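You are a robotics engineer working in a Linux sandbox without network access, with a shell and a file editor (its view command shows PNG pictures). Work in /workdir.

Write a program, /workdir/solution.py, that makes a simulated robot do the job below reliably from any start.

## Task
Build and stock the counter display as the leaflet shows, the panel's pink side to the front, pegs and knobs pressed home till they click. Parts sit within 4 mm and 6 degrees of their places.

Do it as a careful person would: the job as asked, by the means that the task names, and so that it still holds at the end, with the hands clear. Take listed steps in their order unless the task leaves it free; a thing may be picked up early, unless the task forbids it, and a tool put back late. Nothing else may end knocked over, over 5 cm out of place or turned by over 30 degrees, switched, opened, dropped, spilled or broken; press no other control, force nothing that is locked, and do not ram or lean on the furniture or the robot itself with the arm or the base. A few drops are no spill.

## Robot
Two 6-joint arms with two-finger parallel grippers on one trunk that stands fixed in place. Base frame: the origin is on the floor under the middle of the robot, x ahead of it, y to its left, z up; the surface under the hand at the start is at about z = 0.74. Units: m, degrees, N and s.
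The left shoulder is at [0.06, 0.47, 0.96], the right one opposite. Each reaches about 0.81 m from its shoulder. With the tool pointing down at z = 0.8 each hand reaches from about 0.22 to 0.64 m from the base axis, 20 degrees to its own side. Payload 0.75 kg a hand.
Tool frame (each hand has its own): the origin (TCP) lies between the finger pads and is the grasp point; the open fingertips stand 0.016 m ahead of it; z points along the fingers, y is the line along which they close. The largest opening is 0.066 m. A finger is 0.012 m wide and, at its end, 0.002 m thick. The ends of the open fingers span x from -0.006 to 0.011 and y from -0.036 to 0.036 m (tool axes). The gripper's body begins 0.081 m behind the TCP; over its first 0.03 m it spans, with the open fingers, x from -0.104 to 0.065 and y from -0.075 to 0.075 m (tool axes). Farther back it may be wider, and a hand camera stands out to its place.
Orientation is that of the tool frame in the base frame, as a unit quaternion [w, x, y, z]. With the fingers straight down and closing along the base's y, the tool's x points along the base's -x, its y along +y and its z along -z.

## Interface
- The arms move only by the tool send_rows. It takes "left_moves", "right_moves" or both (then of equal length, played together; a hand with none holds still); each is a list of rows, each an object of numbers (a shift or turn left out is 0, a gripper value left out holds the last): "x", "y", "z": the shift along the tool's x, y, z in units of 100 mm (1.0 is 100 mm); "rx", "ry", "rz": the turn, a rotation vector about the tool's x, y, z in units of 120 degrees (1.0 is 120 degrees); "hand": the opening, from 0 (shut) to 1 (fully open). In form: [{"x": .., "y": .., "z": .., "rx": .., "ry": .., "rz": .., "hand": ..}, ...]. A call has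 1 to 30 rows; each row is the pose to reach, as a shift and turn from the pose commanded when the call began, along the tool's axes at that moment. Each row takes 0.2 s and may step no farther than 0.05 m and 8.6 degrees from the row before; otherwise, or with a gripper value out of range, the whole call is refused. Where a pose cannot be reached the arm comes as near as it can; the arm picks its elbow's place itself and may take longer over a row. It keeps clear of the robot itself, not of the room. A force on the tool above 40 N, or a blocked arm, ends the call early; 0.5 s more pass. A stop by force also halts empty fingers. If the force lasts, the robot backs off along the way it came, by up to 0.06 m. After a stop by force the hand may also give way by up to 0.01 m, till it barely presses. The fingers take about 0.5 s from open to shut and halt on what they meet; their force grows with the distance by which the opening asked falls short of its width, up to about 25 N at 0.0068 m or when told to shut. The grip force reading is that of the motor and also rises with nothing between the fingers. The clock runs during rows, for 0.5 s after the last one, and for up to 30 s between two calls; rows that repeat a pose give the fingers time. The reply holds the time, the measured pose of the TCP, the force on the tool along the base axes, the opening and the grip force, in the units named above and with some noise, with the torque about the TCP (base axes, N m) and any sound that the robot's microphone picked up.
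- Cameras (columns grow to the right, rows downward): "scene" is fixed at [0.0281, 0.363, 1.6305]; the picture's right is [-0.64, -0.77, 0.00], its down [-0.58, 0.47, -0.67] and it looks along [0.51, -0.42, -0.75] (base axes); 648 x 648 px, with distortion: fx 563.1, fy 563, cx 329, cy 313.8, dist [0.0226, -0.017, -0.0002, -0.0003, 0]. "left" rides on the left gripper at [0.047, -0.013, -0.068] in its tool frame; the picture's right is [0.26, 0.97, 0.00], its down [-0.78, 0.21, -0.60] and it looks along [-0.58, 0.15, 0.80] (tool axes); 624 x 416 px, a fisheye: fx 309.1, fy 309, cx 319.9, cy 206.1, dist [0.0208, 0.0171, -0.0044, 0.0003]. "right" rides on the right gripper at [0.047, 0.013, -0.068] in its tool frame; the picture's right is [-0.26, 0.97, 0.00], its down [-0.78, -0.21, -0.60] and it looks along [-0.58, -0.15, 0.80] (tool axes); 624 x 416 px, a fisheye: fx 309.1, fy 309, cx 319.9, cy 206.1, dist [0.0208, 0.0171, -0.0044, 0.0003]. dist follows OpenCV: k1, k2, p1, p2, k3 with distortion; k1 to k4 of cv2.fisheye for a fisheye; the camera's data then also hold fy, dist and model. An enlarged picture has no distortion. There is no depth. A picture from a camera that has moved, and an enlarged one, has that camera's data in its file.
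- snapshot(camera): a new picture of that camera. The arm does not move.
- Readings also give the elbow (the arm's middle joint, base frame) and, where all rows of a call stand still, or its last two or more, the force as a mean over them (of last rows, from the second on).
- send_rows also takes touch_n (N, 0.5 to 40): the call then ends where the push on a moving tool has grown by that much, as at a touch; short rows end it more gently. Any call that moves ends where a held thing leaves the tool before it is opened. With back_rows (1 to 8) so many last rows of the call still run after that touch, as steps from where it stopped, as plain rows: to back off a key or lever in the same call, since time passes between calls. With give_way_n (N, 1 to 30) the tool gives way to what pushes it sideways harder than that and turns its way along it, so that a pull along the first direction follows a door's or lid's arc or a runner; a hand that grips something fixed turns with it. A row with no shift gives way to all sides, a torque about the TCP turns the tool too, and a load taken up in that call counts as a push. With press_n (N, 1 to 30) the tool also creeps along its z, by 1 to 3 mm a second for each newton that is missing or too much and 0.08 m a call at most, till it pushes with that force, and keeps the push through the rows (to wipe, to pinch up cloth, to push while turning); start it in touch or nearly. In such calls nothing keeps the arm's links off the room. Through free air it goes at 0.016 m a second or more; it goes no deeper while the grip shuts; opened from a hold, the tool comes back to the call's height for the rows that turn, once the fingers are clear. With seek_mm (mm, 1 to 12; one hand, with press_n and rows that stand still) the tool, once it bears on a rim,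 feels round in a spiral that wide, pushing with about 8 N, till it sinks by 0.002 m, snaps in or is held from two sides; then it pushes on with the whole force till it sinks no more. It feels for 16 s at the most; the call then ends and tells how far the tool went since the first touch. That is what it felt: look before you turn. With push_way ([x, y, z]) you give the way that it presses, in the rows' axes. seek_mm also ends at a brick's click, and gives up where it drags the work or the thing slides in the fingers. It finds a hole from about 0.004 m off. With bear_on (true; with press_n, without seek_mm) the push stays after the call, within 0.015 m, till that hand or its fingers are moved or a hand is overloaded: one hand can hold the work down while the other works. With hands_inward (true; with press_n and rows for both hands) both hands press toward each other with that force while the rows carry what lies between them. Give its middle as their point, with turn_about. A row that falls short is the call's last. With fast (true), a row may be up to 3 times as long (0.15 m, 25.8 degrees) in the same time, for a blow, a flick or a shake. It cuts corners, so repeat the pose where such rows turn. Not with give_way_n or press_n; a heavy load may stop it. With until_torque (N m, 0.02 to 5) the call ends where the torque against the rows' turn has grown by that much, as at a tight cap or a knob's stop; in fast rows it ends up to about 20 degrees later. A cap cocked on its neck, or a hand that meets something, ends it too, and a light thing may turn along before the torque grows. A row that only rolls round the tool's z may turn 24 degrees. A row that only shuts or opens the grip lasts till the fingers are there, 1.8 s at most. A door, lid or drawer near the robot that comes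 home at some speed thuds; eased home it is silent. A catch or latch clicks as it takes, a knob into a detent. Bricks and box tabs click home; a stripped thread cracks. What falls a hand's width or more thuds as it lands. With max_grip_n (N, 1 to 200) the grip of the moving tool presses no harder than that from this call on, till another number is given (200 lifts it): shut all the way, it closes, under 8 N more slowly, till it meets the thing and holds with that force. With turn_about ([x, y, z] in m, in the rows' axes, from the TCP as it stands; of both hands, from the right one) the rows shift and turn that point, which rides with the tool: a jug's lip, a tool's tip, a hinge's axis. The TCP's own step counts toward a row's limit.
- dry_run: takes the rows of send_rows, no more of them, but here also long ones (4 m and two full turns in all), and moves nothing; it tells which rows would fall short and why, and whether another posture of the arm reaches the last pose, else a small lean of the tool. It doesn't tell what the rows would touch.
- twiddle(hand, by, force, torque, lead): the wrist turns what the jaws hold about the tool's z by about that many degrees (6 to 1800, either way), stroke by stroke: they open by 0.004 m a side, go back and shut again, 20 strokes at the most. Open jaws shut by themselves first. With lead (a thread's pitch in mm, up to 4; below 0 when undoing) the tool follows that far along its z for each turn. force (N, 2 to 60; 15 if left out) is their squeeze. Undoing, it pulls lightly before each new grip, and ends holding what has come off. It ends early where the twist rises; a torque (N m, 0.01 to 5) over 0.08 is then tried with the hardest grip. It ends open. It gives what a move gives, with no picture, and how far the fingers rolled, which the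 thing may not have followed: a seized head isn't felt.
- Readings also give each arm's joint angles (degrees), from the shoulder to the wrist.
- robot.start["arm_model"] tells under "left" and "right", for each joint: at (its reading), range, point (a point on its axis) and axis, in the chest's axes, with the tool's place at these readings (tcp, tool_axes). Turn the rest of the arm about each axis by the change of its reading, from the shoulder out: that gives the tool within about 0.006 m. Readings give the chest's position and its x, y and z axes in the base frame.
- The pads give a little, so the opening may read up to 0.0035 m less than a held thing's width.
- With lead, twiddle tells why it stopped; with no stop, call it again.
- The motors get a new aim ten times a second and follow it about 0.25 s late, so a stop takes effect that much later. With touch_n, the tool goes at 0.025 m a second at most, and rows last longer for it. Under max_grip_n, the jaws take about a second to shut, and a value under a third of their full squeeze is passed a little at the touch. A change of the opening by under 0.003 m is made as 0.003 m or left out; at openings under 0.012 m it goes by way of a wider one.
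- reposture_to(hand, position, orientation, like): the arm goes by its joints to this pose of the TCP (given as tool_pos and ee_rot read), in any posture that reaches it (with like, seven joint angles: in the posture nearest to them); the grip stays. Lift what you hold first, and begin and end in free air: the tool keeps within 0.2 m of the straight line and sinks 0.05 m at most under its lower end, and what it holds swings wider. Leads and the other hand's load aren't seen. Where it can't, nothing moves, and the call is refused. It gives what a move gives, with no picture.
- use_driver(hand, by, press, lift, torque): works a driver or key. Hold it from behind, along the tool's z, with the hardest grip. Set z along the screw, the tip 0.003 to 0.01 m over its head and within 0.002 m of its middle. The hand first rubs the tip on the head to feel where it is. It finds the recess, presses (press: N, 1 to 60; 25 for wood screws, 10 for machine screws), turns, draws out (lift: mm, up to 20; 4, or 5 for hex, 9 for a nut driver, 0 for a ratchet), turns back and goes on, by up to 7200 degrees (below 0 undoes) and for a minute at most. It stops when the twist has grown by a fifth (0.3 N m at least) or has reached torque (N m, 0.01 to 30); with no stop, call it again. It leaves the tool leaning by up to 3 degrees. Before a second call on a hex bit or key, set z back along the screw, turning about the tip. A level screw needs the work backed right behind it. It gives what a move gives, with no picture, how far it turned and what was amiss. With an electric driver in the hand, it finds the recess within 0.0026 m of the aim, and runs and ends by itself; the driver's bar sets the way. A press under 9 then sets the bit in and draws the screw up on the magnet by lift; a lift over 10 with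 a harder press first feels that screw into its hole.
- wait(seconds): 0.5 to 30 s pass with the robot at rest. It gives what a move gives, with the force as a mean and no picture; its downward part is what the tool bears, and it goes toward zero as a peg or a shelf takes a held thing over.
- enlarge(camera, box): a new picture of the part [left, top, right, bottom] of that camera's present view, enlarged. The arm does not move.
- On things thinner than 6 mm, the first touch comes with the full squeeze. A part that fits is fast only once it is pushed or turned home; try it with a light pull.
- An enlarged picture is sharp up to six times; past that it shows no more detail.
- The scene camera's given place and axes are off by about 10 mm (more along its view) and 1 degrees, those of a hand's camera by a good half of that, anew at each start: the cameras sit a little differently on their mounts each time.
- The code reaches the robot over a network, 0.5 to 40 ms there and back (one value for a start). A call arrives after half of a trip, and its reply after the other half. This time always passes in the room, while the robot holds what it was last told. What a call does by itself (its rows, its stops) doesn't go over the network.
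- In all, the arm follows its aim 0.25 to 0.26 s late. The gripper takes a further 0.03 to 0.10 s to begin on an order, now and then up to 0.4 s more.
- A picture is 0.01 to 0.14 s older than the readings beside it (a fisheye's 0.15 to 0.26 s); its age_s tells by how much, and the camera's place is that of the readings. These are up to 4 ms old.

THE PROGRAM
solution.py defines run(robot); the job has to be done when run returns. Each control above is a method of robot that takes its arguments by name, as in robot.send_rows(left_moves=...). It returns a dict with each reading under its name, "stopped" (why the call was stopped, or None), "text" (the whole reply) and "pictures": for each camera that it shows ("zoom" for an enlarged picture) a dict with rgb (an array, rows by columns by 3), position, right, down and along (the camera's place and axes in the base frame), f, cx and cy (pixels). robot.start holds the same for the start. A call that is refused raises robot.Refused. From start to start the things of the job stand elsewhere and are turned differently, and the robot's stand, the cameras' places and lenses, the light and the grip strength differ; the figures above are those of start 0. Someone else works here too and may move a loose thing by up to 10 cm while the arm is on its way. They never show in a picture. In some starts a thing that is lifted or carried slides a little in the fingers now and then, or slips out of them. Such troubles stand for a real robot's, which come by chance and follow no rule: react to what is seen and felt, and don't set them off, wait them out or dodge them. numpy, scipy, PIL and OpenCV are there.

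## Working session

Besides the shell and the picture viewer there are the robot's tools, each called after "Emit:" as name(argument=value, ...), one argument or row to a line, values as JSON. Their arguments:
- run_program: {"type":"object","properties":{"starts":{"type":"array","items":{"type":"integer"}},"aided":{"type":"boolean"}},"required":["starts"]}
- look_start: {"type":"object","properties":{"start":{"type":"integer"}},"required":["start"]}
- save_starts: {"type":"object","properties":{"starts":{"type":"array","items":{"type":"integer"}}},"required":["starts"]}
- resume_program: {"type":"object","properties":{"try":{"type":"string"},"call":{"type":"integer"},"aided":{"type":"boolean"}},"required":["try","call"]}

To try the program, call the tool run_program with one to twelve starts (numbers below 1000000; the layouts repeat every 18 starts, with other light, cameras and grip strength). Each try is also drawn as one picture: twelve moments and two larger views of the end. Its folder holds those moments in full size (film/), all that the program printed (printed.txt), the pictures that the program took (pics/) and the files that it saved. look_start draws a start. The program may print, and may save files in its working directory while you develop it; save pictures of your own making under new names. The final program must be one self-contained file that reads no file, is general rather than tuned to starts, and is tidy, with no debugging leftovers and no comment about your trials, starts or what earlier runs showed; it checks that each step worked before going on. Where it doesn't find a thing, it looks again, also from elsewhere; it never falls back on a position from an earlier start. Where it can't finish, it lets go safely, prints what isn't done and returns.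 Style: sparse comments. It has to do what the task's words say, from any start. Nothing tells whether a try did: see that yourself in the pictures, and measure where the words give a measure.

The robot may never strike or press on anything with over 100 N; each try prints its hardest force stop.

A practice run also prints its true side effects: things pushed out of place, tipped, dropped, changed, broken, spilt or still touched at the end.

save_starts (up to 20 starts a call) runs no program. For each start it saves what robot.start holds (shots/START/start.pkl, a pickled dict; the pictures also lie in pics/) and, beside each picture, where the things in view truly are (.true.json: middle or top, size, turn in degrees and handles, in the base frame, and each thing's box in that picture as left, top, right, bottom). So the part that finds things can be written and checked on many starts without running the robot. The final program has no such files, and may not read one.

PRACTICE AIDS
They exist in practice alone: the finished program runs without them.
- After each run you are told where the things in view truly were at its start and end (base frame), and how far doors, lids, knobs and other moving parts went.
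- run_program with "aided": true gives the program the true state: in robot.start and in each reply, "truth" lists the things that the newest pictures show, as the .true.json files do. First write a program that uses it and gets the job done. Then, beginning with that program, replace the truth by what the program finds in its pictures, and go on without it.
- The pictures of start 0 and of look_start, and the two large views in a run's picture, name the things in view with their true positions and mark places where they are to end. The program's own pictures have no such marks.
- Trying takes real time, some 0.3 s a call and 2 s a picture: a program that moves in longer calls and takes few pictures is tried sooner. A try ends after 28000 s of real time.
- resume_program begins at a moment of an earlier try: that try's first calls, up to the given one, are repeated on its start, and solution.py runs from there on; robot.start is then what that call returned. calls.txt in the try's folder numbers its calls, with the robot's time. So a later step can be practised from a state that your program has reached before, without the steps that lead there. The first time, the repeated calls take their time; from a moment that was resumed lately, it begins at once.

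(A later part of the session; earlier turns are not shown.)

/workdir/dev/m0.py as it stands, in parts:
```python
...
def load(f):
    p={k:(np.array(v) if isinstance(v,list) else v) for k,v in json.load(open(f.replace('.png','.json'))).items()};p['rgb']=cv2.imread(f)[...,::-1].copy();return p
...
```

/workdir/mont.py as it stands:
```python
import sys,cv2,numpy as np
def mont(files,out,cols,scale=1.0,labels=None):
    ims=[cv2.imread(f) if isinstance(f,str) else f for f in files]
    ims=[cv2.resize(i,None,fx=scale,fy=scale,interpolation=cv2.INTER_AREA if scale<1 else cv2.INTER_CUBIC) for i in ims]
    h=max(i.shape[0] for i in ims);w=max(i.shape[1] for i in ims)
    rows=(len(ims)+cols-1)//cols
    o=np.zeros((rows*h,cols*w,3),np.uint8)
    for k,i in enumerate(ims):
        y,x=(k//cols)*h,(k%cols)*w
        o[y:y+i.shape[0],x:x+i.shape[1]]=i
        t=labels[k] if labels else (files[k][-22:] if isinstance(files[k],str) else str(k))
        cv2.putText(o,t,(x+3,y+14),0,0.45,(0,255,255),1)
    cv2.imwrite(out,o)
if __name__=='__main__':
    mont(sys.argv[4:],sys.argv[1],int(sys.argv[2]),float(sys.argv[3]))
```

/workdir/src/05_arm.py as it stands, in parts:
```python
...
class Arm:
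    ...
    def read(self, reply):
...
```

```bash
cd /workdir; cat src/05_arm.py src/06_motion.py
```

```text
# ---------------------------------------------------------------- an arm

UPPER, FOREARM, HAND = np.array([0.05955, 0, 0.3]), 0.3, 0.2
LIMITS = np.array([[-170, -100, 12, -165, 10, -170], [170, 68, 170, 165, 122, 170]]) * DEG
SAG = np.array([0, 1.44, 0.7, 5, 3.2, 5]) * DEG
FRICTION = np.array([0.13, 0.47, 0.35, 0.15, 0.2, 0.18]) * DEG
LOAD_FRICTION = np.array([0, 0.66, 0.1, 0, 0, 0]) * DEG
STIFFNESS = np.array([200, 200, 400, 56, 88, 56])
WANDER = variances(0.5, 0.12)
OPENING = 0.066
FINGER = finger_beads()


def leeway(q):
    """How far joints are from their limits, and from folding the gripper against the forearm."""
    folded = np.maximum(103 * DEG - q[..., 4], 100 * DEG - abs(q[..., 5]))
    return np.minimum(np.minimum(q - LIMITS[0], LIMITS[1] - q).min(-1), folded)


class Arm:
    """Kinematics and their errors. Joint angles are the motors' own unless they are called true."""

    def __init__(self, belief, side, start):
        self.belief, self.side, self.sign = belief, side, 1 if side == "left" else -1
        self.shoulder = np.add(start["arm_model"][side]["point"][1], start["chest position"])
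        self.slot = belief.enrol(self, 12)
        self.errors = np.zeros(12)  # each joint's offset, then its give under weight
        belief.reset(self.slot, np.diag((np.array([0.4, 0.4, 0.4, 1.5, 1.5, 2.2, 0, 0.3, 0.5, 4, 4, 4]) * DEG) ** 2))
        self.palm = palm_beads(self.sign)
        self.load = None
        self.read(start)
        self.command, self.drift, self.in_step = self.flange(self.joints), np.zeros(6), False
        self.tool, self.camera = Body(belief, side + " tool"), Body(belief, side)
        self.tool.put(self.pose, WANDER, self)
        self.mount = inv(self.command) @ camera_pose(start["pictures"][side])
        self.camera.put(self.tool.pose @ self.mount, variances(np.array([3.2, 3.2, 6.5]), 0.35), self.tool)

    def read(self, reply):
        w, x, y, z = reply[self.side + "_ee_rot"]
        reading = pose(reply[self.side + "_tool_pos"], Rotation.from_quat([x, y, z, w]).as_matrix())
        angles = np.delete(reply[self.side + "_joint angles"], 2) * DEG
        reading[:3, :3] = between(reading, self.flange(angles), [0.4])[0, :3, :3]
        self.joints = self.refine(angles, reading)
        self.width = reply[self.side + "_grip_width"]
        self.force = np.array(reply.get(self.side + "_mean force", reply[self.side + "_wrist_force"]))

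    def refine(self, joints, reading):
        """The joints near the given ones that lead to a pose that was read."""
        for _ in range(2):
            now = self.flange(joints)
            miss = np.r_[(reading - now)[:3, 3], rotvec(reading[:3, :3] @ now[:3, :3].T)]
            slope = self.jacobian(joints)
            joints = joints + np.linalg.solve(slope.T @ slope + 1e-5 * np.eye(6), slope.T @ miss)
        return joints

    def chain(self, q):
        """The points and directions of the six axes, and the tool's pose."""
        r1 = spin(2, -q[..., 0])
        r2 = r1 @ spin(1, q[..., 1])
        r3 = r2 @ spin(1, q[..., 2])
        r5 = r3 @ spin(2, -q[..., 3]) @ spin(1, q[..., 4])
        elbow = self.shoulder + r2 @ UPPER
        wrist = elbow + FOREARM * r3[..., 2]
        shoulder = np.broadcast_to(self.shoulder, elbow.shape)
        points = np.stack([shoulder, shoulder, elbow, wrist, wrist, wrist], -2)
        axes = np.stack([-r1[..., 2], r1[..., 1], r1[..., 1], -r3[..., 2], r5[..., 1], -r5[..., 2]], -2)
        return points, axes, pose(wrist + HAND * r5[..., 2], r5 @ spin(2, -q[..., 5]))

    def flange(self, q):
        return self.chain(q)[2]

    def jacobian(self, q, point=None):
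        points, axes, tool = self.chain(q)
        return np.vstack([np.cross(axes, (tool[:3, 3] if point is None else point) - points).T, axes.T])

    def weight(self, q):
        """The torque of the arm's own weight about each joint, in a measure of its own."""
        points, axes, tool = self.chain(q)
        masses = (points[..., 2, :], 1.0, 2), (points[..., 3, :], 0.7, 5), (apply(tool, (-0.012, 0, -0.12)), 1.0, 6)
        return sum(mass * (np.arange(6) < n) * (axes * np.cross(at[..., None, :] - points, -Z)).sum(-1)
                   for at, mass, n in masses)

    def true(self, q):
        return q + self.errors[:6] + self.errors[6:] * self.weight(q)

    @property
    def pose(self):
        return self.flange(self.true(self.joints))

    def slope(self):
        rows = np.zeros((6, len(self.belief.cov)))
        turns = self.jacobian(self.true(self.joints), np.zeros(3))
        rows[:, self.slot] = np.hstack([turns, turns * self.weight(self.joints)])
        return rows

    def correct(self, step):
        self.errors = self.errors + step

    def wander(self, since):
        """Lets the part of the tool's error that no joint explains change with the way gone."""
        keep = np.exp(-abs(self.joints - since).sum() / 1.2)
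        self.belief.rewrite(self.tool.slot, keep * np.eye(len(self.belief.cov))[self.tool.slot])
        self.tool.local = nudge(keep * offset(np.eye(4), self.tool.local))
        self.tool.loosen((1 - keep ** 2) * WANDER)

    def tool_at(self, q):
        return self.flange(self.true(q)) @ self.tool.local

    def solve(self, goal):
        """The joints that bring the tool to its true poses, and the slack (reachable if positive)."""
        goal = goal @ inv(self.tool.local)
        way = goal[..., :3, 3] - HAND * goal[..., :3, 2] - self.shoulder
        upper, crank, span = norm(UPPER), np.arctan2(UPPER[0], UPPER[2]), norm(way)
        bend = np.arccos(np.clip((span ** 2 - upper ** 2 - FOREARM ** 2) / (2 * upper * FOREARM), -1, 1))
        q1, q3 = -bearing(way), bend + crank
        q2 = np.arctan2(norm(way[..., :2]), way[..., 2]) - crank \
            - np.arctan2(FOREARM * np.sin(bend), upper + FOREARM * np.cos(bend))
        r = spin(1, -q2 - q3) @ spin(2, q1) @ goal[..., :3, :3]
        true = np.stack([q1, q2, q3, -bearing(r[..., :2, 2]), np.arccos(np.clip(r[..., 2, 2], -1, 1)),
                         -np.arctan2(r[..., 2, 1], -r[..., 2, 0])], -1)
        q = 2 * true - self.true(true)
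        return q, np.minimum(leeway(q), (upper + FOREARM - 0.002 - span) / 0.06)

    def play(self, q):
        return FRICTION + LOAD_FRICTION * abs(self.weight(q))

    def rest(self, q):
        """The command under which the joints stay at q without leaning on their friction."""
        return q - SAG * self.weight(q) + self.drift

    def give(self, q, force):
        """What the command has to add for the tool to push with a force."""
        return self.jacobian(q)[:3].T @ force / STIFFNESS

    def hand_beads(self, width):
        finger = FINGER + [0, width / 2, 0, 0]
        return np.vstack([finger, finger * [1, -1, 1, 1], self.palm])

    def beads(self, q, width=None, load=None):
        """Centres and radii of spheres that fill the arm and, if given, spheres that ride on the tool."""
        points, _, tool = self.chain(self.true(q))
        hand = self.hand_beads(self.width if width is None else width)
        hand = hand if load is None else np.vstack([hand, load])
        shoulder, elbow, wrist = (points[..., k:k + 1, :] for k in (1, 2, 3))
        links = [shoulder + np.linspace(0, 1, 5)[:, None] * (elbow - shoulder),
                 elbow + np.linspace(0.12, 0.9, 8)[:, None] * (wrist - elbow)]
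        centres = np.concatenate(links + [apply(tool @ self.tool.local, hand[:, :3])], -2)
        return centres, np.r_[0.07, 0.06, 0.06, 0.065, 0.05, [0.038] * 8, hand[:, 3]]

    def load_beads(self):
        if self.load:
            return np.column_stack([apply(self.load.local, self.load.beads[:, :3]), self.load.beads[:, 3]])

# ---------------------------------------------------------------- moving

EFFORT = np.array([0.55, 0.5, 0.4, 0.2, 0.22, 0.14])  # metres of way that a radian of each joint counts for
MARGIN = 0.022
PLATFORM_X, PLATFORM_Z = 0.185, 0.84


def eased(length):
    """Shares of a way that is `length` full steps long, slow at both ends."""
    steps = np.r_[0.5, np.ones(max(0, int(np.ceil(length - 1.45)))), 0.6, 0.27, 0.1]
    return np.cumsum(steps) / steps.sum()


def strides(poses, step, turn_step):
    """The length of each move between poses, in steps of the given sizes."""
    turns = norm(rotvec(np.swapaxes(poses[:-1, :3, :3], 1, 2) @ poses[1:, :3, :3]))
    return np.maximum(norm(np.diff(poses[:, :3, 3], axis=0)) / step, turns / turn_step)


class Mover:
    """Drives the arms and keeps them off what is known of the room."""

    def __init__(self, robot):
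        self.robot = robot
        self.belief = Belief()
        self.left, self.right = self.arms = [Arm(self.belief, side, robot.start) for side in ("left", "right")]
        self.things, self.fixtures = [], []
        self.heard = ""

    def other(self, arm):
        return self.right if arm is self.left else self.left

    # ------------------------------------------------------------ clearance

    def obstacles(self, skip=()):
        return [(body.shape, body.pose) for body in self.things if body.known and body not in skip] + self.fixtures

    def gaps(self, centres, radii, skip=(), arm=None, most=0.05):
        """For each set of spheres, its smallest gap to the room and to the given arm."""
        points = centres.reshape(-1, 3)
        sizes = np.broadcast_to(radii, centres.shape[:-1]).ravel()
        x, y, z = points.T
        gap = np.minimum(np.minimum(z - TABLE, np.maximum(x - PLATFORM_X, z - PLATFORM_Z)) - sizes, most)

        def within(low, high):
            near = np.flatnonzero((z < high[2] + sizes + most) & (z > low[2] - sizes - most))
            reach = (sizes[near] + most)[:, None]
            return near[((points[near] > low - reach) & (points[near] < high + reach)).all(1)]

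        for shape, place in self.obstacles(skip):
            corners = apply(place, np.vstack([solid.corners for solid in shape.solids]))
            near = within(corners.min(0), corners.max(0))
            if len(near):
                gap[near] = np.minimum(gap[near], shape.distance(apply(inv(place), points[near])) - sizes[near])
        if arm:
            theirs, their_radii = arm.beads(arm.joints)
            for part in np.array_split(np.arange(len(theirs)), [5, 13]):
                reach = their_radii[part, None]
                near = within((theirs[part] - reach).min(0), (theirs[part] + reach).max(0))
                if len(near):
                    apart = (cdist(points[near], theirs[part]) - their_radii[part]).min(1)
                    gap[near] = np.minimum(gap[near], apart - sizes[near] - 0.008)
        return gap.reshape(centres.shape[:-1]).min(-1)

    def clearance(self, arm, q, width=None, load=None, skip=(), alone=False):
        centres, radii = arm.beads(q, width, load)
        return self.gaps(centres, radii, [*skip, arm.load], None if alone else self.other(arm))

    def route(self, arm, goal, skip=()):
        """Corner points of a free way in joint space."""
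        ends = np.array([arm.joints, goal])
        load = arm.load_beads()
        room = self.clearance(arm, ends, None, load, skip)
        tools = arm.tool_at(ends)

        def free(a, b):
            q = np.linspace(a, b, int(norm((b - a) * EFFORT) / 0.012) + 2)
            gone = cdist(arm.tool_at(q)[:, :3, 3], tools[:, :3, 3])
            needed = np.minimum((room - 0.002 + 0.25 * gone).min(1), MARGIN)
            return (leeway(q) > min(0, leeway(ends).min() - 0.01)).all() and \
                (self.clearance(arm, q, None, load, skip) >= needed).all()

        if free(*ends):
            return [goal]
        for count in (50, 200, 500):
            moved = [shifted(tool, up * Z - back * tool[:3, 2] + inward * unit((arm.shoulder - tool[:3, 3]) * [1, 1, 0]))
                     for tool in tools for up, back, inward in grid((0, 0.03, 0.08, 0.16), (0, 0.05), (0, 0.08))[1:]]
            q, slack = arm.solve(np.array(moved))
            drawn = ends[0] + RNG.uniform(-0.1, 1.1, (8 * count, 6)) * (ends[1] - ends[0])
            drawn += RNG.normal(size=drawn.shape) * [0.25, 0.35, 0.35, 0.3, 0.35, 0.4] - [0, 0.2, 0, 0, 0, 0]
            drawn = np.vstack([q[slack > 0], drawn[leeway(drawn) > 0][:3 * count]])
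            nodes = np.vstack([ends, drawn[self.clearance(arm, drawn, None, load, skip) > MARGIN][:count + 30]])
            costs = cdist(nodes * EFFORT, nodes * EFFORT) + 0.04
            costs[0, 1] = costs[1, 0] = np.inf
            tried = set()
            while len(tried) < count:
                lengths, before = dijkstra(costs, indices=0, return_predecessors=True)
                if np.isinf(lengths[1]):
                    break
                way = [1]
                while way[0]:
                    way.insert(0, before[way[0]])
                for a, b in zip(way, way[1:]):
                    if (a, b) not in tried:
                        tried.add((a, b))
                        if not free(nodes[a], nodes[b]):
                            costs[a, b] = costs[b, a] = np.inf
                            break
                else:
                    return list(nodes[way[1:]])
        raise Trouble(f"no free way for the {arm.side} arm")

    # ------------------------------------------------------------ commands

    def take(self, reply):
        for arm in self.arms:
            before = arm.joints
            arm.read(reply)
            arm.wander(before)
        self.heard += reply["text"]

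    def send(self, arm, commands, hand=None, **options):
        """Plays joint commands as rows. Returns whether they all ran."""
        poses = [arm.command]
        for goal in arm.flange(np.array(commands)):
            n = int(strides(np.array([poses[-1], goal]), 0.049, 8.4 * DEG)[0]) + 1
            poses += list(between(poses[-1], goal, np.arange(1, n + 1) / n))
        while len(poses) > 1:
            twists = np.array([offset(poses[0], goal) for goal in poses[1:31]])
            twists = twists[:np.argmax(np.r_[norm(twists[:, 3:]) > 160 * DEG, True])]
            rows = [dict(zip(("x", "y", "z", "rx", "ry", "rz"), map(float, np.r_[t[:3] * 10, t[3:] / (120 * DEG)])))
                    for t in twists]
            if hand is not None:
                rows[0]["hand"] = float(np.clip(hand / OPENING, 0, 1))
            reply = self.robot.send_rows(**{arm.side + "_moves": rows}, **options)
            self.take(reply)
            poses = poses[len(rows):]
            arm.command = poses[0]
            if reply["stopped"] or "stopped in row" in reply["text"]:
                arm.command, arm.in_step = arm.flange(arm.rest(arm.joints)), False
                return False
        return True

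    def follow(self, arm, path, force=None, hold=1):
        """Leads the joints along a path, ahead of their sag and friction."""
        path = np.array(path)
        start, way = arm.joints, np.zeros(6)
        commands = []
        for before, q in zip([start, *path], path):
            way = np.where(abs(q - before) > 2e-5, np.sign(q - before), way)
            commands.append(arm.rest(q) + way * arm.play(q) + (0 if force is None else arm.give(q, force)))
        done = self.send(arm, commands + commands[-1:] * hold)
        if done and force is None:
            moved = abs(path[-1] - path[max(-len(path), -5)]) > 0.8 * DEG
            arm.drift = arm.drift + 0.4 * moved * np.clip(path[-1] - arm.joints, -0.6 * DEG, 0.6 * DEG)
        return done

    def resume(self, arm):
        """Makes the commanded pose known again."""
        goal = arm.flange(arm.rest(arm.joints) - arm.drift)
        x, y, z, w = Rotation.from_matrix(goal[:3, :3]).as_quat()
        try:
            self.take(self.robot.reposture_to(hand=arm.side, position=goal[:3, 3].tolist(), orientation=[w, x, y, z],
                                              like=np.insert(arm.joints / DEG, 2, 0).tolist()))
        except self.robot.Refused:
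            return
        arm.command, arm.drift, arm.in_step = goal, np.zeros(6), True

    def travel(self, arm, goal, skip=(), pace=1.0):
        """Goes round the obstacles to a pose or to joint angles."""
        if not arm.in_step:
            self.resume(arm)
        if np.ndim(goal) == 2:
            goal, slack = arm.solve(goal)
            if slack < -0.03:
                raise Trouble(f"out of the {arm.side} arm's reach")
        path = [arm.joints]
        for corner in self.route(arm, goal, skip):
            poses = arm.flange(np.linspace(path[-1], corner, 20))
            length = max(19 * strides(poses, 0.043, 7.5 * DEG).max(), abs(corner - path[-1]).max() / (9 * DEG))
            path += list(path[-1] + eased(length / pace)[:, None] * (corner - path[-1]))
        if not self.follow(arm, path[1:]):
            raise Trouble(f"the {arm.side} arm was stopped on its way")

    def line(self, arm, goal, step=0.012, force=None, hold=1):
        """Moves the tool straight to a true pose, with a force behind it if one is given."""
        start = arm.tool.pose
        length = strides(np.array([start, goal]), step, min(step / 0.18, 7 * DEG))[0]
        path, slack = arm.solve(between(start, goal, eased(length)))
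        if slack[-1] < -0.12:
            raise Trouble(f"out of the {arm.side} arm's reach")
        return self.follow(arm, path, force, hold)

    def settle(self, arm, goal, point=(0, 0, 0), tolerance=0.6 * MM, lean=0.7 * DEG, tries=8, loose=None):
        """Corrects the tool till a point of it is where `goal` has it; along `loose` it matters less."""
        stretch = np.eye(3) - (0 if loose is None else 0.7 * np.outer(loose, loose))
        for _ in range(tries):
            q, now = arm.joints, arm.tool.pose
            miss, tilt = stretch @ (apply(goal, point) - apply(now, point)), rotvec(goal[:3, :3] @ now[:3, :3].T)
            if norm(miss) < tolerance and norm(tilt) < lean:
                return True
            slope = arm.jacobian(q, apply(now, point))
            weight = 0.6 * tolerance / lean
            rows = np.vstack([stretch @ slope[:3], weight * slope[3:]])
            wish = np.r_[miss, weight * tilt * (norm(tilt) > 0.6 * lean)]
            step = np.linalg.solve(rows.T @ rows + np.diag([1e-5, 1e-3, 1e-5, 2e-3, 2e-3, 1e-4]), rows.T @ wish)
            step *= abs(step) * norm(rows.T) > 0.25 * tolerance
            held = arm.refine(q, arm.command) - arm.rest(q)
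            edge = np.sign(step) * arm.play(q)
            held = np.where((edge - held) * step > 0, held + 0.85 * (edge - held), held)
            if not self.send(arm, [arm.rest(q) + held + step] * 2):
                break
        return False

    def grip(self, arm, width, force=None):
        options = {} if force is None else {"max_grip_n": force}
        self.send(arm, [arm.refine(arm.joints, arm.command)], width, **options)

    def relax(self, arm):
        """Takes the push off the tool."""
        self.send(arm, [arm.rest(arm.joints)] * 2)

    def park(self, arm):
        self.travel(arm, aim((0.27, 0.45 * arm.sign, 1.07), 0, 5 * DEG))
```

```bash
cd /workdir; cat src/07_looking.py; cat solution.py; cat dev/lib.py
```

```text
# ---------------------------------------------------------------- looking

FLOOR = variances(0.12, 0.08)
CELL = 0.004
MAP_X, MAP_Y = np.arange(0.16, 0.86, CELL), np.arange(-0.62, 0.56, CELL)


class Shot:
    """A view, with its camera and the arms as they stood."""

    def __init__(self, view, camera, arms):
        self.view, self.camera = view, camera
        self.stance = [(arm.joints, arm.width) for arm in arms]


def shadowed(points, eyes, centres, radii):
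    """Whether any of the spheres lies between each point and its eye."""
    eyes = np.broadcast_to(eyes, points.shape)
    way, length = unit(points - eyes), norm(points - eyes)[:, None]
    reach = way @ centres.T - (way * eyes).sum(1)[:, None]
    along = np.clip(reach, 0, length)
    return (cdist(eyes, centres, "sqeuclidean") - 2 * along * reach + along ** 2 < radii ** 2).any(1)


class Watcher(Mover):
    """Takes pictures and lets the belief learn from them."""

    def __init__(self, robot):
        super().__init__(robot)
        pictures = robot.start["pictures"]
        self.scene = Body(self.belief, "scene")
        self.scene.put(camera_pose(pictures["scene"]), variances(np.array([8, 8, 16]), 0.8))
        self.lenses = {name: View(picture) for name, picture in pictures.items()}
        self.gains = {name: 1.0 for name in pictures}

    def owner(self, camera):
        return next((arm for arm in self.arms if arm.camera is camera), None)

    def picture(self, camera, target=None, radius=None):
        """A new picture, enlarged round a point of the room if one is given."""
        lens, zoom = self.lenses[camera.name], None
        if target is not None:
            seen = apply(inv(camera.pose), target)
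            half = max(lens.width / 12, lens.focal[0] * radius / norm(seen))
            if half < 0.42 * lens.height:
                middle = np.clip(lens.project(seen), half, [lens.width - half, lens.height - half])
                zoom = [int(v) for v in (*(middle - half), *(middle + half))]
        reply = self.robot.enlarge(camera=camera.name, box=zoom) if zoom else self.robot.snapshot(camera=camera.name)
        picture = next(iter(reply["pictures"].values()))
        arm = self.owner(camera)
        if arm:
            arm.joints = arm.refine(arm.joints, camera_pose(picture) @ inv(arm.mount))
        return picture

    def shoot(self, camera, target=None, radius=None):
        return Shot(View(self.picture(camera, target, radius), self.gains[camera.name]), camera, self.arms)

    def balance(self, camera, pictures):
        """Sets a camera's colour gains so that the table has its usual colour."""
        colours = []
        for picture in pictures:
            view = View(picture)
            pixels = view.project(apply(inv(camera_pose(picture)), grid(MAP_X[20:130:2], MAP_Y[40:250:2], [TABLE])))
            column, row = pixels[view.shows(pixels)].astype(int).T
            seen = view.rgb[row, column]
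            colours.append(seen[(seen[:, 1] > 1.04 * seen[:, 0]) & (seen[:, 1] > 0.27) & (seen[:, 1] < 0.93)])
        colours = np.concatenate(colours)
        if len(colours) > 50:
            tint = TABLE_COLOUR / np.median(colours / colours[:, 1:2], 0)
            self.gains[camera.name] = tint * 0.55 / np.median(colours[:, 1])

    def recall(self, stance):
        for arm, (joints, width) in zip(self.arms, stance):
            before, arm.joints, arm.width = arm.joints, joints, width
            arm.wander(before)

    def blinds(self, camera):
        """The robot's spheres that can stand before a camera."""
        spheres = []
        for arm in self.arms:
            centres, radii = arm.beads(arm.joints)
            part = slice(13, 13 + 2 * len(FINGER)) if arm.camera is camera else slice(None)
            spheres.append(np.column_stack([centres, radii + 0.0008])[part])
        return np.vstack(spheres)

    def covered(self, points, eyes, spheres, skip=()):
        hidden = shadowed(points, eyes, spheres[:, :3], spheres[:, 3]) | (points[:, 2] < TABLE - 0.002)
        for shape, place in self.obstacles(skip):
            back = inv(place)
            for solid in shape.solids:
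                hidden |= solid.blocks(apply(back, points), apply(back, eyes))
        return hidden

    def study(self, shot, body, least=0.5):
        """Fits a body to a shot; learns from it if the picture bears out enough of the body's edges.
        Returns that share and the number of those edge points, or None if the body is out of sight."""
        camera = shot.camera.pose
        rows, spheres = body.slope_from(shot.camera), self.blinds(shot.camera)
        found = match(shot.view, body.shape, inv(camera) @ body.pose, rows @ self.belief.cov @ rows.T + FLOOR,
                      lambda points: self.covered(apply(camera, points), camera[:3, 3], spheres, [body]))
        if found is None:
            return None
        if found[2] >= least:
            self.belief.learn(rows, found[0], found[1], FLOOR)
        return found[2], found[3]

    def look(self, camera, bodies, target=None, radius=None):
        shot = self.shoot(camera, target, radius)
        return [self.study(shot, body) for body in bodies if body.known]

    def calibrate(self, arm, shot):
        """Finds where a hand's camera sits, from its view of the fingers."""
        arm.tool.shape = fingers_shape(arm.width)
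        rows = arm.tool.slope_from(arm.camera)
        found = match(shot.view, arm.tool.shape, inv(arm.camera.local), rows @ self.belief.cov @ rows.T + FLOOR,
                      lambda points: np.zeros(len(points), bool))
        if found and found[2] > 0.75:
            self.belief.learn(rows, found[0], found[1], FLOOR / 4)
            return True
        return False

    def vantage(self, arm, points, rate, near=0.13, far=0.28, skip=()):
        """Joints from which an arm's camera sees the points; rate scores the directions towards it."""
        points = np.reshape(points, (-1, 3))
        count = 6000
        ways, reach = unit(RNG.normal(size=(count, 3)) + 0.4 * Z), RNG.uniform(near, far, count)
        eyes = points.mean(0) + ways * reach[:, None]
        gaze = frame(arm.camera.local[:3, 3], (-0.36, 0.12 * arm.sign, 0.92), Y)
        q, slack = arm.solve(frame(eyes, -ways, RNG.normal(size=(count, 3))) @ inv(gaze))
        score = rate(ways) - 2.0 * reach - 0.5 * norm((q - arm.joints) * EFFORT)
        order = np.argsort(-score)
        order = order[(slack[order] > 0.08) & np.isfinite(score[order])][:400]
        other = self.other(arm)
        spheres = np.column_stack(other.beads(other.joints))
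        ends = (points + 0.004 * ways[order, None]).reshape(-1, 3)
        hidden = self.covered(ends, np.repeat(eyes[order], len(points), 0), spheres, skip).reshape(-1, len(points)).mean(1)
        room = self.clearance(arm, q[order], None, arm.load_beads())
        score = np.where(room > MARGIN, score[order] - 3 * hidden, -np.inf)
        if not len(order) or np.isinf(score.max()):
            raise Trouble(f"the {arm.side} hand finds no place to look from")
        return q[order[score.argmax()]]

    # ------------------------------------------------------------ searching

    def chart(self, shots, colour, height):
        """How well all the shots agree that each place of a level plane has a colour."""
        points = grid(MAP_X, MAP_Y, [height])
        total, count = np.zeros(len(points)), np.zeros(len(points))
        for shot in shots:
            view = shot.view
            pixels = view.project(apply(inv(shot.place), points))
            weight = view.shows(pixels) * view.sample(shot.clear, pixels.reshape(len(MAP_X), -1, 2)).ravel()
            like = view.sample(view.like(colour), pixels.reshape(len(MAP_X), -1, 2)).ravel()
            total += weight * np.log(0.1 + 0.9 * like)
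            count += weight
        agreed = (np.exp(total / np.maximum(count, 1e-6)) - 0.1) / 0.9
        return (agreed * np.clip(count - 0.5, 0, 1)).reshape(len(MAP_X), -1).astype(np.float32)

    def frame_shots(self, shots):
        """Notes for each shot where its camera was, and where the robot did not hide the room."""
        now = Shot(None, None, self.arms).stance
        for shot in shots:
            self.recall(shot.stance)
            shot.place, shot.clear = shot.camera.pose, np.ones(shot.view.rgb.shape[:2], np.float32)
            spheres = self.blinds(shot.camera)
            centres = apply(inv(shot.place), spheres[:, :3])
            rims = centres[:, None] + (1.15 * spheres[:, 3] + 0.002)[:, None, None] * \
                np.array([ring_of(unit(centre), 10) for centre in centres])
            for rim in shot.view.project(rims[(rims[..., 2] > 0.002).all(1)]):
                cv2.fillConvexPoly(shot.clear, np.clip(rim, -9999, 9999).astype(np.int32), 0)
        self.recall(now)


def spots(chart, length, width=None, rim=12.0, most=6):
    """The best places (score, x, y, yaw) on a chart for a rectangle, or for a disc if it has no width."""
    steps = np.arange(-int((length / 2 + 2 * rim) * MM / CELL), int((length / 2 + 2 * rim) * MM / CELL) + 1)
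    points = grid(steps, steps) * CELL / MM
    yaws = np.arange(0, 180, min(15.0, 900 / length)) * DEG if width else np.zeros(1)
    scores = []
    for yaw in yaws:
        outside = (abs(points @ spin(2, yaw)[:2, :2]) - [length / 2, width / 2]).max(1) if width else norm(points) - length / 2
        inner, outer = np.clip(0.5 - outside / 4, 0, 1), (outside > rim / 2) & (outside < 1.5 * rim)
        kernel = (inner / inner.sum() - outer / outer.sum()).reshape(len(steps), -1).astype(np.float32)
        scores.append(cv2.filter2D(chart, -1, kernel, borderType=cv2.BORDER_CONSTANT))
    best, turned = np.max(scores, 0), yaws[np.argmax(scores, 0)]
    found = []
    for _ in range(most):
        i, j = np.unravel_index(best.argmax(), best.shape)
        found.append((best[i, j], MAP_X[i], MAP_Y[j], turned[i, j]))
        cv2.circle(best, (int(j), int(i)), int(max(20, 0.6 * (width or length)) * MM / CELL), -1, -1)
    return found
import sys; sys.path.insert(0,'/workdir/dev')
from lib import *
SURVEY = ((0.32, 0.30, 1.12, 0, 0, 0), (0.43, 0.28, 1.10, -10, 18, -35), (0.42, 0.10, 1.10, -25, 22, 50),
          (0.36, 0.02, 1.09, -75, 30, 5), (0.33, 0.05, 1.12, -50, 5, -50), (0.30, 0.12, 1.06, 10, 40, 10))
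def run(robot):
    t0=time.time();w=Watcher(robot);out=[]
    for arm in w.arms: w.park(arm)
    def keep(cam): out.append((cam.name,w.picture(cam),Shot(None,None,w.arms).stance))
    keep(w.scene)
    for arm in w.arms:
        for x,y,z,az,tilt,roll in SURVEY:
            G=aim((x,y*arm.sign,z),az*DEG*arm.sign,tilt*DEG,roll*DEG*arm.sign);w.travel(arm,G);keep(arm.camera)
            e=offset(G,arm.tool.pose);print(arm.side,round(norm(e[:3])*1e3,1),round(norm(e[3:])/DEG,1),end=' | ')
        w.park(arm)
    k=min(range(18),key=lambda s:norm(np.subtract(pickle.load(open(f'/workdir/shots/{s}/start.pkl','rb'))['pictures']['scene']['position'],robot.start['pictures']['scene']['position'])))
    pickle.dump((robot.start,out),open(f'/workdir/data/sv_{k}.pkl','wb'));print(k,time.time()-t0)
import glob,pickle,sys,time,json
sys.path.insert(0,'/workdir')
for _f in sorted(glob.glob('/workdir/src/*.py')): exec(compile(open(_f).read(),_f,'exec'))
np.set_printoptions(precision=4,suppress=True,linewidth=170)
from mont import mont
def campose(p):
    u,_,v=np.linalg.svd(np.column_stack([p['right'],p['down'],p['along']]));return pose(p['position'],u@v)
def overlay(view,sights,sc=1):
    im=cv2.resize((np.clip(view.rgb,0,1)[...,::-1]*255).astype(np.uint8),None,fx=sc,fy=sc,interpolation=cv2.INTER_CUBIC)
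    for s in sights:
        g=getattr(s,'good',np.ones(len(s.pixels)))
        for u,k in zip(s.pixels,g):
            x,y=np.round((u+.5)*sc-.5).astype(int)
            if 0<=x<im.shape[1]-1 and 0<=y<im.shape[0]-1: im[y:y+1+(sc>1),x:x+1+(sc>1)]=(0,255,0) if k>.4 else (0,0,255)
    return im
def refine(builder,p0,sd,groups,iters=8,reach=(6,4,3,3,2,2,2,2),verbose=True):
    """groups: dict(place,spread,shots=[(view,pre,arg,hidden)]); builder(p,arg)->list of (shape,local pose)"""
    names=list(p0);p=np.array([p0[k] for k in names],float);pi=p.copy();n=len(p);sd=np.array([sd.get(k,sd['*']) for k in names])
    for g in groups: g.setdefault('tw',np.zeros(6))
    for it in range(iters):
        rc=reach[min(it,len(reach)-1)];cache={}
        def built(arg):
            if arg not in cache: cache[arg]=[builder(dict(zip(names,p+(1e-3*np.eye(n)[k] if k>=0 else 0))),arg) for k in range(-1,n)]
            return cache[arg]
        N=n+6*len(groups);H=np.zeros((N,N));b=np.zeros(N);H[:n,:n]=np.diag(1/sd**2);b[:n]=(pi-p)/sd**2;rs=[]
        for gi,g in enumerate(groups):
            sl=np.r_[np.arange(n),n+6*gi+np.arange(6)];Pi=np.linalg.inv(g['spread']);H[np.ix_(sl[n:],sl[n:])]+=Pi;b[sl[n:]]-=Pi@g['tw'];g['sights']=[];g['res']=[]
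            for view,pre,arg,hidden in g['shots']:
                B=built(arg);ss=[]
                for j,(sh,loc) in enumerate(B[0]):
                    place=pre@g['place']@nudge(g['tw'])@loc
                    def hid(pts):
                        h=hidden(pts)
                        for k,(s2,l2) in enumerate(B[0]):
                            if k!=j:
                                I=inv(pre@g['place']@nudge(g['tw'])@l2)
                                for so in s2.solids: h|=so.blocks(apply(I,pts),I[:3,3])
                        return h
                    s=Sight(view,sh,place,hid)
                    if len(s.pixels)<8: continue
                    f,c=s.measure(rc);eye=inv(place)[:3,3];base=s.marks[:,0];Jp=np.zeros((len(f),n))
                    for k in range(n):
                        s2,l2=B[k+1][j];m=s2.outline(eye)[0]
                        if len(m)!=len(sh.outline(eye)[0]): continue
                        d=(apply(inv(loc)@l2,m[s.index,0])-base)/1e-3
                        if abs(d).max()>.02: continue
                        Jp[:,k]=(s.across[:,:3]*d).sum(1)
                    A=np.column_stack([Jp,s.across@adjoint(inv(loc))])
                    _,gr,cn=np.unique(s.groups,return_inverse=True,return_counts=True)
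                    w=c/(1+(f/(rc*.4))**2)**1.5/(.35**2*(1+cn[gr]/4))
                    H[np.ix_(sl,sl)]+=A.T@(A*w[:,None]);b[sl]+=A.T@(w*f);s.good=np.minimum(2*c,1)*(abs(f)<1);ss.append(s);rs.append(f[c>.4]);g['res'].append(f[c>.4])
                g['sights'].append(ss)
        d=np.linalg.solve(H,b);p+=d[:n]
        for gi,g in enumerate(groups): g['tw']=g['tw']+d[n+6*gi:n+6*gi+6];g['H']=H[n+6*gi:n+6*gi+6,n+6*gi:n+6*gi+6]
        r=np.concatenate(rs)
        if verbose: print(it,'med|r| %.3f in1 %.2f'%(np.median(abs(r)),(abs(r)<1).mean()),len(r))
    C=np.linalg.inv(H)
    print(' '.join('%s=%.2f(%.2f)'%(k,v,np.sqrt(C[i,i])) for i,(k,v) in enumerate(zip(names,p))))
    return dict(zip(names,p))
nothing=lambda pts:np.zeros(len(pts),bool)
def qpose(r,side): q=r[side+'_ee_rot'];return pose(r[side+'_tool_pos'],Rotation.from_quat([q[1],q[2],q[3],q[0]]).as_matrix())
def gain_of(ps):
    c=[]
    for p in ps:
        v=View(p);g=np.stack(np.meshgrid(np.arange(.3,.7,.01),np.arange(-.5,.4,.01),[.74]),-1).reshape(-1,3)
        u=v.project(apply(inv(campose(p)),g));u=u[v.shows(u)].astype(int);k=v.rgb[u[:,1],u[:,0]];k=k[(k[:,1]>k[:,0]*1.05)&(k[:,1]>.2)];c.append(k/k[:,1:2])
    return TABLE_COLOUR/np.median(np.concatenate(c),0)
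def rectify(view,place,us,vs,sc,step=10,gam=1,lab=1):
    """place: plane frame in camera; picture of the plane (u right, v up), mm"""
    U,V=np.meshgrid(np.arange(us[0],us[1],1/sc),np.arange(vs[1],vs[0],-1/sc))
    px=view.project(apply(place,np.stack([U,V,0*U],-1)*MM)).astype(np.float32)
    im=(255*np.clip(cv2.remap(view.rgb,px[...,0],px[...,1],cv2.INTER_CUBIC),0,1)[...,::-1]**gam).astype(np.uint8).copy();g=im.copy()
    for u in range(-(-us[0]//step)*step,us[1],step):
        x=int((u-us[0])*sc);cv2.line(g,(x,0),(x,9999),(255,255,0) if u else (0,0,255),1)
        if u%(step*lab)==0: cv2.putText(im,str(u),(x+1,10),0,.35,(0,255,255));cv2.putText(g,str(u),(x+1,10),0,.35,(0,255,255))
    for v in range(-(-vs[0]//step)*step,vs[1],step):
        y=int((vs[1]-v)*sc);cv2.line(g,(0,y),(9999,y),(255,255,0) if v else (0,0,255),1)
        if v%(step*lab)==0: cv2.putText(im,str(v),(1,y-1),0,.35,(0,255,255));cv2.putText(g,str(v),(1,y-1),0,.35,(0,255,255))
    return cv2.addWeighted(im,.7,g,.3,0)
```

```bash
cd /workdir; ls runs/014_start0; cat runs/014_start0/printed.txt; cut -c1-260 runs/014_start0/calls.txt
```

```text
calls.txt
film
film.png
pics
printed.txt
solution.py
left 2.1 0.3 | left 1.2 0.4 | left 2.1 0.1 | left 1.9 0.2 | left 3.7 0.8 | left 1.7 0.2 | right 23.5 0.3 | right 20.7 0.1 | right 662.3 145.7 | right 682.0 61.6 | right 512.4 116.9 | Traceback (most recent call last):
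  File "<frozen runpy>", line 203, in _run_module_as_main
  File "<frozen runpy>", line 88, in _run_code
  File "solution.py", line 12, in run
    G=aim((x,y*arm.sign,z),az*DEG*arm.sign,tilt*DEG,roll*DEG*arm.sign);w.travel(arm,G);keep(arm.camera)
                                                                       ~~~~~~~~^^^^^^^
  File "/workdir/src/06_motion.py", line 179, in travel
    for corner in self.route(arm, goal, skip):
                  ~~~~~~~~~~^^^^^^^^^^^^^^^^^
  File "/workdir/src/06_motion.py", line 112, in route
    raise Trouble(f"no free way for the {arm.side} arm")
lib.Trouble: no free way for the right arm
1 0.8 s reposture_to
2 4.3 s send_rows
3 5.1 s reposture_to
4 7.4 s send_rows
5 7.4 s snapshot
6 9.6 s send_rows
7 9.6 s snapshot
8 11.7 s send_rows
9 11.7 s snapshot
10 15.6 s send_rows
11 15.7 s snapshot
12 17.6 s send_rows
13 17.6 s snapshot
14 21.3 s send_rows
15 21.3 s snapshot
16 24.1 s send_rows
17 24.1 s snapshot
18 27.8 s send_rows
19 29.9 s send_rows
20 29.9 s snapshot
21 32.0 s send_rows
22 32.1 s snapshot
23 36.0 s send_rows
24 36.0 s snapshot
25 39.3 s send_rows
26 40.0 s send_rows
27 40.7 s send_rows
28 42.0 s send_rows
29 43.5 s send_rows
30 43.6 s snapshot
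31 45.3 s send_rows
32 50.6 s send_rows
33 54.1 s send_rows
34 54.9 s send_rows
35 55.6 s send_rows
36 55.6 s snapshot
```

```bash
cd /workdir; cat > dev/log.py <<'EOF'
import time,pickle
class Logged:
    """dev wrapper: writes every reply's unusual lines to log.txt"""
    def __init__(s,robot,name='log.txt'):
        s.r=robot;s.start=robot.start;s.Refused=robot.Refused;s.f=open(name,'w');s.n=0;s.last=robot.start
    def note(s,*a): print(*a,file=s.f,flush=True)
    def __getattr__(s,k):
        fn=getattr(s.r,k)
        def call(**kw):
            try: r=fn(**kw)
            except s.Refused as e:
                s.note('   REFUSED',k,e);raise
            s.n+=1
            if 'left_tool_pos' in r: s.last=r
            usual=('t:','left_','right_','chest ')
            odd=[l for l in r.get('text','').splitlines() if l.strip() and not l.startswith(usual)] if k not in('snapshot','enlarge') else []
            d={a:(len(b) if a.endswith('moves') else b) for a,b in kw.items() if a not in('position','orientation','like')}
            side=[x for x in('left','right') if x+'_moves' in kw or kw.get('hand')==x]
            rd=' '.join(f"{r[x+'_tool_pos']} F{r.get(x+'_mean force',r[x+'_wrist_force'])} w{r[x+'_grip_width']} g{r[x+'_grasp_force']}" for x in side if x+'_tool_pos' in r)
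            s.note(f'#{s.n}',k,d,rd,*odd)
            return r
        return call
EOF
python3 - <<'EOF'
import pickle,numpy as np
s=pickle.load(open('/workdir/shots/0/start.pkl','rb'))
for side in('left','right'):
    print(side,s['arm_model'][side])
EOF
sed -i 's/^from lib import \*/from lib import *\nfrom log import Logged/; s/t0=time.time();w=Watcher(robot)/robot=Logged(robot);t0=time.time();w=Watcher(robot)/' solution.py; head -8 solution.py
```

```text
left {'at': [53.33, 23.73, 0.0, 66.21, -0.04, 90.85, 53.23], 'range': [[-175.0, 175.0], [-104.0, 70.0], [0.0, 0.0], [2.0, 178.0], [-175.0, 175.0], [-105.0, 126.0], [-175.0, 175.0]], 'point': [[0.06, 0.47, -0.048], [0.06, 0.47, 0.0], [0.06, 0.47, 0.0], [0.1647, 0.3294, 0.2507], [0.2841, 0.169, 0.2509], [0.3438, 0.0888, 0.251], [0.343, 0.09, 0.1462]], 'axis': [[0.0, 0.0, -1.0], [0.8021, 0.5972, 0.0], [0.0, 0.0, 0.0], [0.8021, 0.5972, 0.0], [-0.5972, 0.8021, -0.001], [0.8021, 0.5972, 0.0006], [0.0077, -0.0114, 0.9999]], 'slides': [False, False, False, False, False, False, False], 'tcp': [0.3423, 0.0911, 0.0512], 'tool_axes': [[-1.0, 0.001, 0.0069], [0.0011, 0.9999, 0.0114], [-0.0069, 0.0114, -0.9999]]}
right {'at': [22.04, 3.27, 0.0, 88.16, 0.17, 89.22, 21.88], 'range': [[-175.0, 175.0], [-104.0, 70.0], [0.0, 0.0], [2.0, 178.0], [-175.0, 175.0], [-105.0, 126.0], [-175.0, 175.0]], 'point': [[0.06, -0.47, -0.0481], [0.06, -0.47, 0.0], [0.06, -0.47, 0.0], [0.131, -0.4413, 0.2961], [0.3163, -0.3662, 0.2911], [0.409, -0.3287, 0.2886], [0.4077, -0.3289, 0.1839]], 'axis': [[0.0, 0.0, 1.0], [-0.3753, 0.9269, 0.0], [0.0, 0.0, 0.0], [-0.3753, 0.9269, 0.0], [0.9266, 0.3752, -0.0251], [-0.3752, 0.9269, 0.0029], [-0.0118, -0.0016, -0.9999]], 'slides': [False, False, False, False, False, False, False], 'tcp': [0.4067, -0.329, 0.0889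], 'tool_axes': [[-0.9999, -0.0019, 0.011], [-0.0019, 1.0, -0.0016], [-0.011, -0.0016, -0.9999]]}
import sys; sys.path.insert(0,'/workdir/dev')
from lib import *
from log import Logged
SURVEY = ((0.32, 0.30, 1.12, 0, 0, 0), (0.43, 0.28, 1.10, -10, 18, -35), (0.42, 0.10, 1.10, -25, 22, 50),
          (0.36, 0.02, 1.09, -75, 30, 5), (0.33, 0.05, 1.12, -50, 5, -50), (0.30, 0.12, 1.06, 10, 40, 10))
def run(robot):
    robot=Logged(robot);t0=time.time();w=Watcher(robot);out=[]
    for arm in w.arms: w.park(arm)
```

Emit:
run_program(
  starts=[0],
)

```text
start 0: the program ran to its end; ended at 53 s after 42 calls; force stops 0; side effects: none; picture: runs/015_start0/film.png
truly, at the start (base frame, m): display base middle [0.605, -0.134, 0.757], turned -91.0 degrees; grooved post middle [0.555, 0.28, 0.854], turned -180.0 degrees; grooved post middle [0.555, 0.21, 0.854], turned -180.0 degrees; pink peg panel middle [0.746, 0.2, 0.81], turned -90.0 degrees; header sign middle [0.695, 0.2, 0.769], turned -90.0 degrees; red hair tie card middle [0.625, -0.442, 0.784], turned -90.0 degrees; yellow hair tie card middle [0.565, -0.358, 0.784], turned -90.0 degrees; blue hair tie card middle [0.625, -0.358, 0.784], turned -90.0 degrees; purple hair tie card middle [0.565, -0.442, 0.784], turned -90.0 degrees; black elastics tub middle [0.466, 0.053, 0.761], turned 86.0 degrees; orange elastics tub middle [0.322, -0.303, 0.761], turned 94.0 degrees; green elastics tub middle [0.43, -0.168, 0.761], turned 79.0 degrees; pink post knob middle [0.505, 0.294, 0.752], turned -87.0 degrees; pink post knob middle [0.532, 0.142, 0.754], turned 82.0 degrees; display peg middle [0.466, -0.331, 0.761], turned -90.0 degrees; display peg middle [0.466, -0.377, 0.761], turned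 -90.0 degrees
truly, at the end (base frame, m): display base middle [0.605, -0.134, 0.757], turned -91.0 degrees; grooved post middle [0.555, 0.28, 0.854], turned -180.0 degrees; grooved post middle [0.555, 0.21, 0.854], turned -180.0 degrees; pink peg panel middle [0.746, 0.2, 0.81], turned -90.0 degrees; header sign middle [0.695, 0.2, 0.769], turned -90.0 degrees; red hair tie card middle [0.625, -0.442, 0.784], turned -90.0 degrees; yellow hair tie card middle [0.565, -0.358, 0.784], turned -90.0 degrees; blue hair tie card middle [0.625, -0.358, 0.784], turned -90.0 degrees; purple hair tie card middle [0.565, -0.442, 0.784], turned -90.0 degrees; black elastics tub middle [0.466, 0.053, 0.761], turned 86.0 degrees; orange elastics tub middle [0.322, -0.303, 0.761], turned 94.0 degrees; green elastics tub middle [0.43, -0.168, 0.761], turned 79.0 degrees; pink post knob middle [0.505, 0.294, 0.752], turned -87.0 degrees; pink post knob middle [0.532, 0.142, 0.754], turned 82.0 degrees; display peg middle [0.466, -0.331, 0.761], turned -90.0 degrees; display peg middle [0.466, -0.377, 0.761], turned -90.0 degrees
left 1.4 0.3 | left 1.2 0.3 | left 2.6 0.2 | left 2.4 0.3 | left 3.0 0.4 | left 2.7 0.3 | right 23.1 0.1 | right 21.3 0.2 | right 226.2 36.6 | right 564.0 151.8 | right 441.0 85.9 | right 402.5 109.1 | 0 90.09670519828796
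```

```bash
cd /workdir; python3 - <<'EOF'
import re
p='src/05_arm.py';s=open(p).read()
s=s.replace('''        self.shoulder = np.add(''','''        self.mirror = np.array([self.sign, 1, 1, self.sign, 1, self.sign])
        self.shoulder = np.add(''')
s=s.replace('''np.delete(reply[self.side + "_joint angles"], 2) * DEG''','''np.delete(reply[self.side + "_joint angles"], 2) * DEG * self.mirror''')
open(p,'w').write(s)
p='src/06_motion.py';s=open(p).read()
s=s.replace("like=np.insert(arm.joints / DEG, 2, 0).tolist()","like=np.insert(arm.joints * arm.mirror / DEG, 2, 0).tolist()")
open(p,'w').write(s)
EOF
grep -n -i "short\|stop" runs/015_start0/log.txt | cut -c1-400 | head -8
```

```text
26:#26 send_rows {'right_moves': 22} [0.0405, -0.304, 1.2544] F[-3.7, -0.1, -8.1] w0.0659 g0.1 right hand out of reach, approached as far as the arm can: row 6 (row 6: joint 6 at its end (1 is at the shoulder); short by 0.003 m and 4.0 degrees) right joints allow a turn about the tool's z of: [350.0, 0.0]
27:#27 send_rows {'right_moves': 23} [0.0428, -0.3034, 1.2615] F[-3.4, 0.0, -8.4] w0.0659 g0.1 right hand out of reach, approached as far as the arm can: row 1 (row 1: the arm would meet the robot's body; short by 0.007 m and 4.0 degrees) right joints allow a turn about the tool's z of: [350.0, 0.0]
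28:#28 send_rows {'right_moves': 25} [0.0426, -0.3034, 1.262] F[-2.7, 0.5, -7.8] w0.0659 g0.0 right hand out of reach, approached as far as the arm can: row 1 (row 1: joint 6 at its end (1 is at the shoulder); short by 0.025 m and 7.0 degrees) right joints allow a turn about the tool's z of: [350.0, 0.0]
29:#29 send_rows {'right_moves': 8} [0.0426, -0.3031, 1.2621] F[-1.8, 0.1, -7.0] w0.0659 g0.1 right hand out of reach, approached as far as the arm can: row 1 (row 1: joint 6 at its end (1 is at the shoulder); short by 0.032 m and 5.0 degrees) right joints allow a turn about the tool's z of: [350.0, 0.0]
31:#31 send_rows {'right_moves': 30} [0.0437, -0.3041, 1.2677] F[-6.0, -2.3, -11.1] w0.0659 g0.1 right hand out of reach, approached as far as the arm can: row 1 (row 1: joint 6 at its end (1 is at the shoulder); short by 0.027 m and 7.0 degrees) right joints allow a turn about the tool's z of: [350.0, 0.0]
32:#32 send_rows {'right_moves': 21} [0.0432, -0.3043, 1.2689] F[-2.3, 0.4, -12.2] w0.0659 g0.0 right hand out of reach, approached as far as the arm can: row 1 (row 1: the arm would meet the robot's body; short by 0.006 m and 6.0 degrees) right joints allow a turn about the tool's z of: [350.0, 0.0]
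33:#33 send_rows {'right_moves': 22} [0.0433, -0.3043, 1.2691] F[-2.0, -0.7, -10.7] w0.0659 g0.1 right hand out of reach, approached as far as the arm can: row 1 (row 1: the arm would meet the robot's body; short by 0.017 m and 7.0 degrees) right joints allow a turn about the tool's z of: [350.0, 0.0]
34:#34 send_rows {'right_moves': 6} [0.0443, -0.3042, 1.2697] F[-2.6, -1.8, -7.4] w0.0659 g0.1 right hand out of reach, approached as far as the arm can: row 1 (row 1: joint 6 at its end (1 is at the shoulder); short by 0.026 m and 6.0 degrees) right joints allow a turn about the tool's z of: [350.0, 0.0]
```

Emit:
run_program(
  starts=[0],
)

```text
start 0: the program ran to its end; ended at 49 s after 31 calls; force stops 0; side effects: none; picture: runs/016_start0/film.png
truly, at the start (base frame, m): display base middle [0.605, -0.134, 0.757], turned -91.0 degrees; grooved post middle [0.555, 0.28, 0.854], turned -180.0 degrees; grooved post middle [0.555, 0.21, 0.854], turned -180.0 degrees; pink peg panel middle [0.746, 0.2, 0.81], turned -90.0 degrees; header sign middle [0.695, 0.2, 0.769], turned -90.0 degrees; red hair tie card middle [0.625, -0.442, 0.784], turned -90.0 degrees; yellow hair tie card middle [0.565, -0.358, 0.784], turned -90.0 degrees; blue hair tie card middle [0.625, -0.358, 0.784], turned -90.0 degrees; purple hair tie card middle [0.565, -0.442, 0.784], turned -90.0 degrees; black elastics tub middle [0.466, 0.053, 0.761], turned 86.0 degrees; orange elastics tub middle [0.322, -0.303, 0.761], turned 94.0 degrees; green elastics tub middle [0.43, -0.168, 0.761], turned 79.0 degrees; pink post knob middle [0.505, 0.294, 0.752], turned -87.0 degrees; pink post knob middle [0.532, 0.142, 0.754], turned 82.0 degrees; display peg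 middle [0.466, -0.331, 0.761], turned -90.0 degrees; display peg middle [0.466, -0.377, 0.761], turned -90.0 degrees
truly, at the end (base frame, m): display base middle [0.605, -0.134, 0.757], turned -91.0 degrees; grooved post middle [0.555, 0.28, 0.854], turned -180.0 degrees; grooved post middle [0.555, 0.21, 0.854], turned -180.0 degrees; pink peg panel middle [0.746, 0.2, 0.81], turned -90.0 degrees; header sign middle [0.695, 0.2, 0.769], turned -90.0 degrees; red hair tie card middle [0.625, -0.442, 0.784], turned -90.0 degrees; yellow hair tie card middle [0.565, -0.358, 0.784], turned -90.0 degrees; blue hair tie card middle [0.625, -0.358, 0.784], turned -90.0 degrees; purple hair tie card middle [0.565, -0.442, 0.784], turned -90.0 degrees; black elastics tub middle [0.466, 0.053, 0.761], turned 86.0 degrees; orange elastics tub middle [0.322, -0.303, 0.761], turned 94.0 degrees; green elastics tub middle [0.43, -0.168, 0.761], turned 79.0 degrees; pink post knob middle [0.505, 0.293, 0.752], turned -87.0 degrees; pink post knob middle [0.532, 0.142, 0.754], turned 82.0 degrees; display peg middle [0.466, -0.331, 0.761], turned -90.0 degrees; display peg middle [0.466, -0.377, 0.761], turned -90.0 degrees
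left 2.3 0.4 | left 2.0 0.2 | left 2.7 0.2 | left 1.9 0.2 | left 3.0 0.3 | left 2.3 0.1 | right 2.3 0.2 | right 1.8 0.2 | right 1.1 0.1 | right 1.2 0.3 | right 0.4 0.1 | right 0.9 0.2 | 0 77.8321316242218
```

```bash
cd /workdir; ls runs/016_start0/pics | grep png | tr '\n' ' '; python3 mont.py v/a.png 3 0.85 $(ls runs/016_start0/pics/*left.png runs/016_start0/pics/*right.png | grep -v 000_)
```

```text
000_left.png 000_right.png 000_scene.png 006_scene.png 008_left.png 010_left.png 013_left.png 015_left.png 018_left.png 020_left.png 024_right.png 026_right.png 029_right.png 031_right.png 034_right.png 036_right.png 
```

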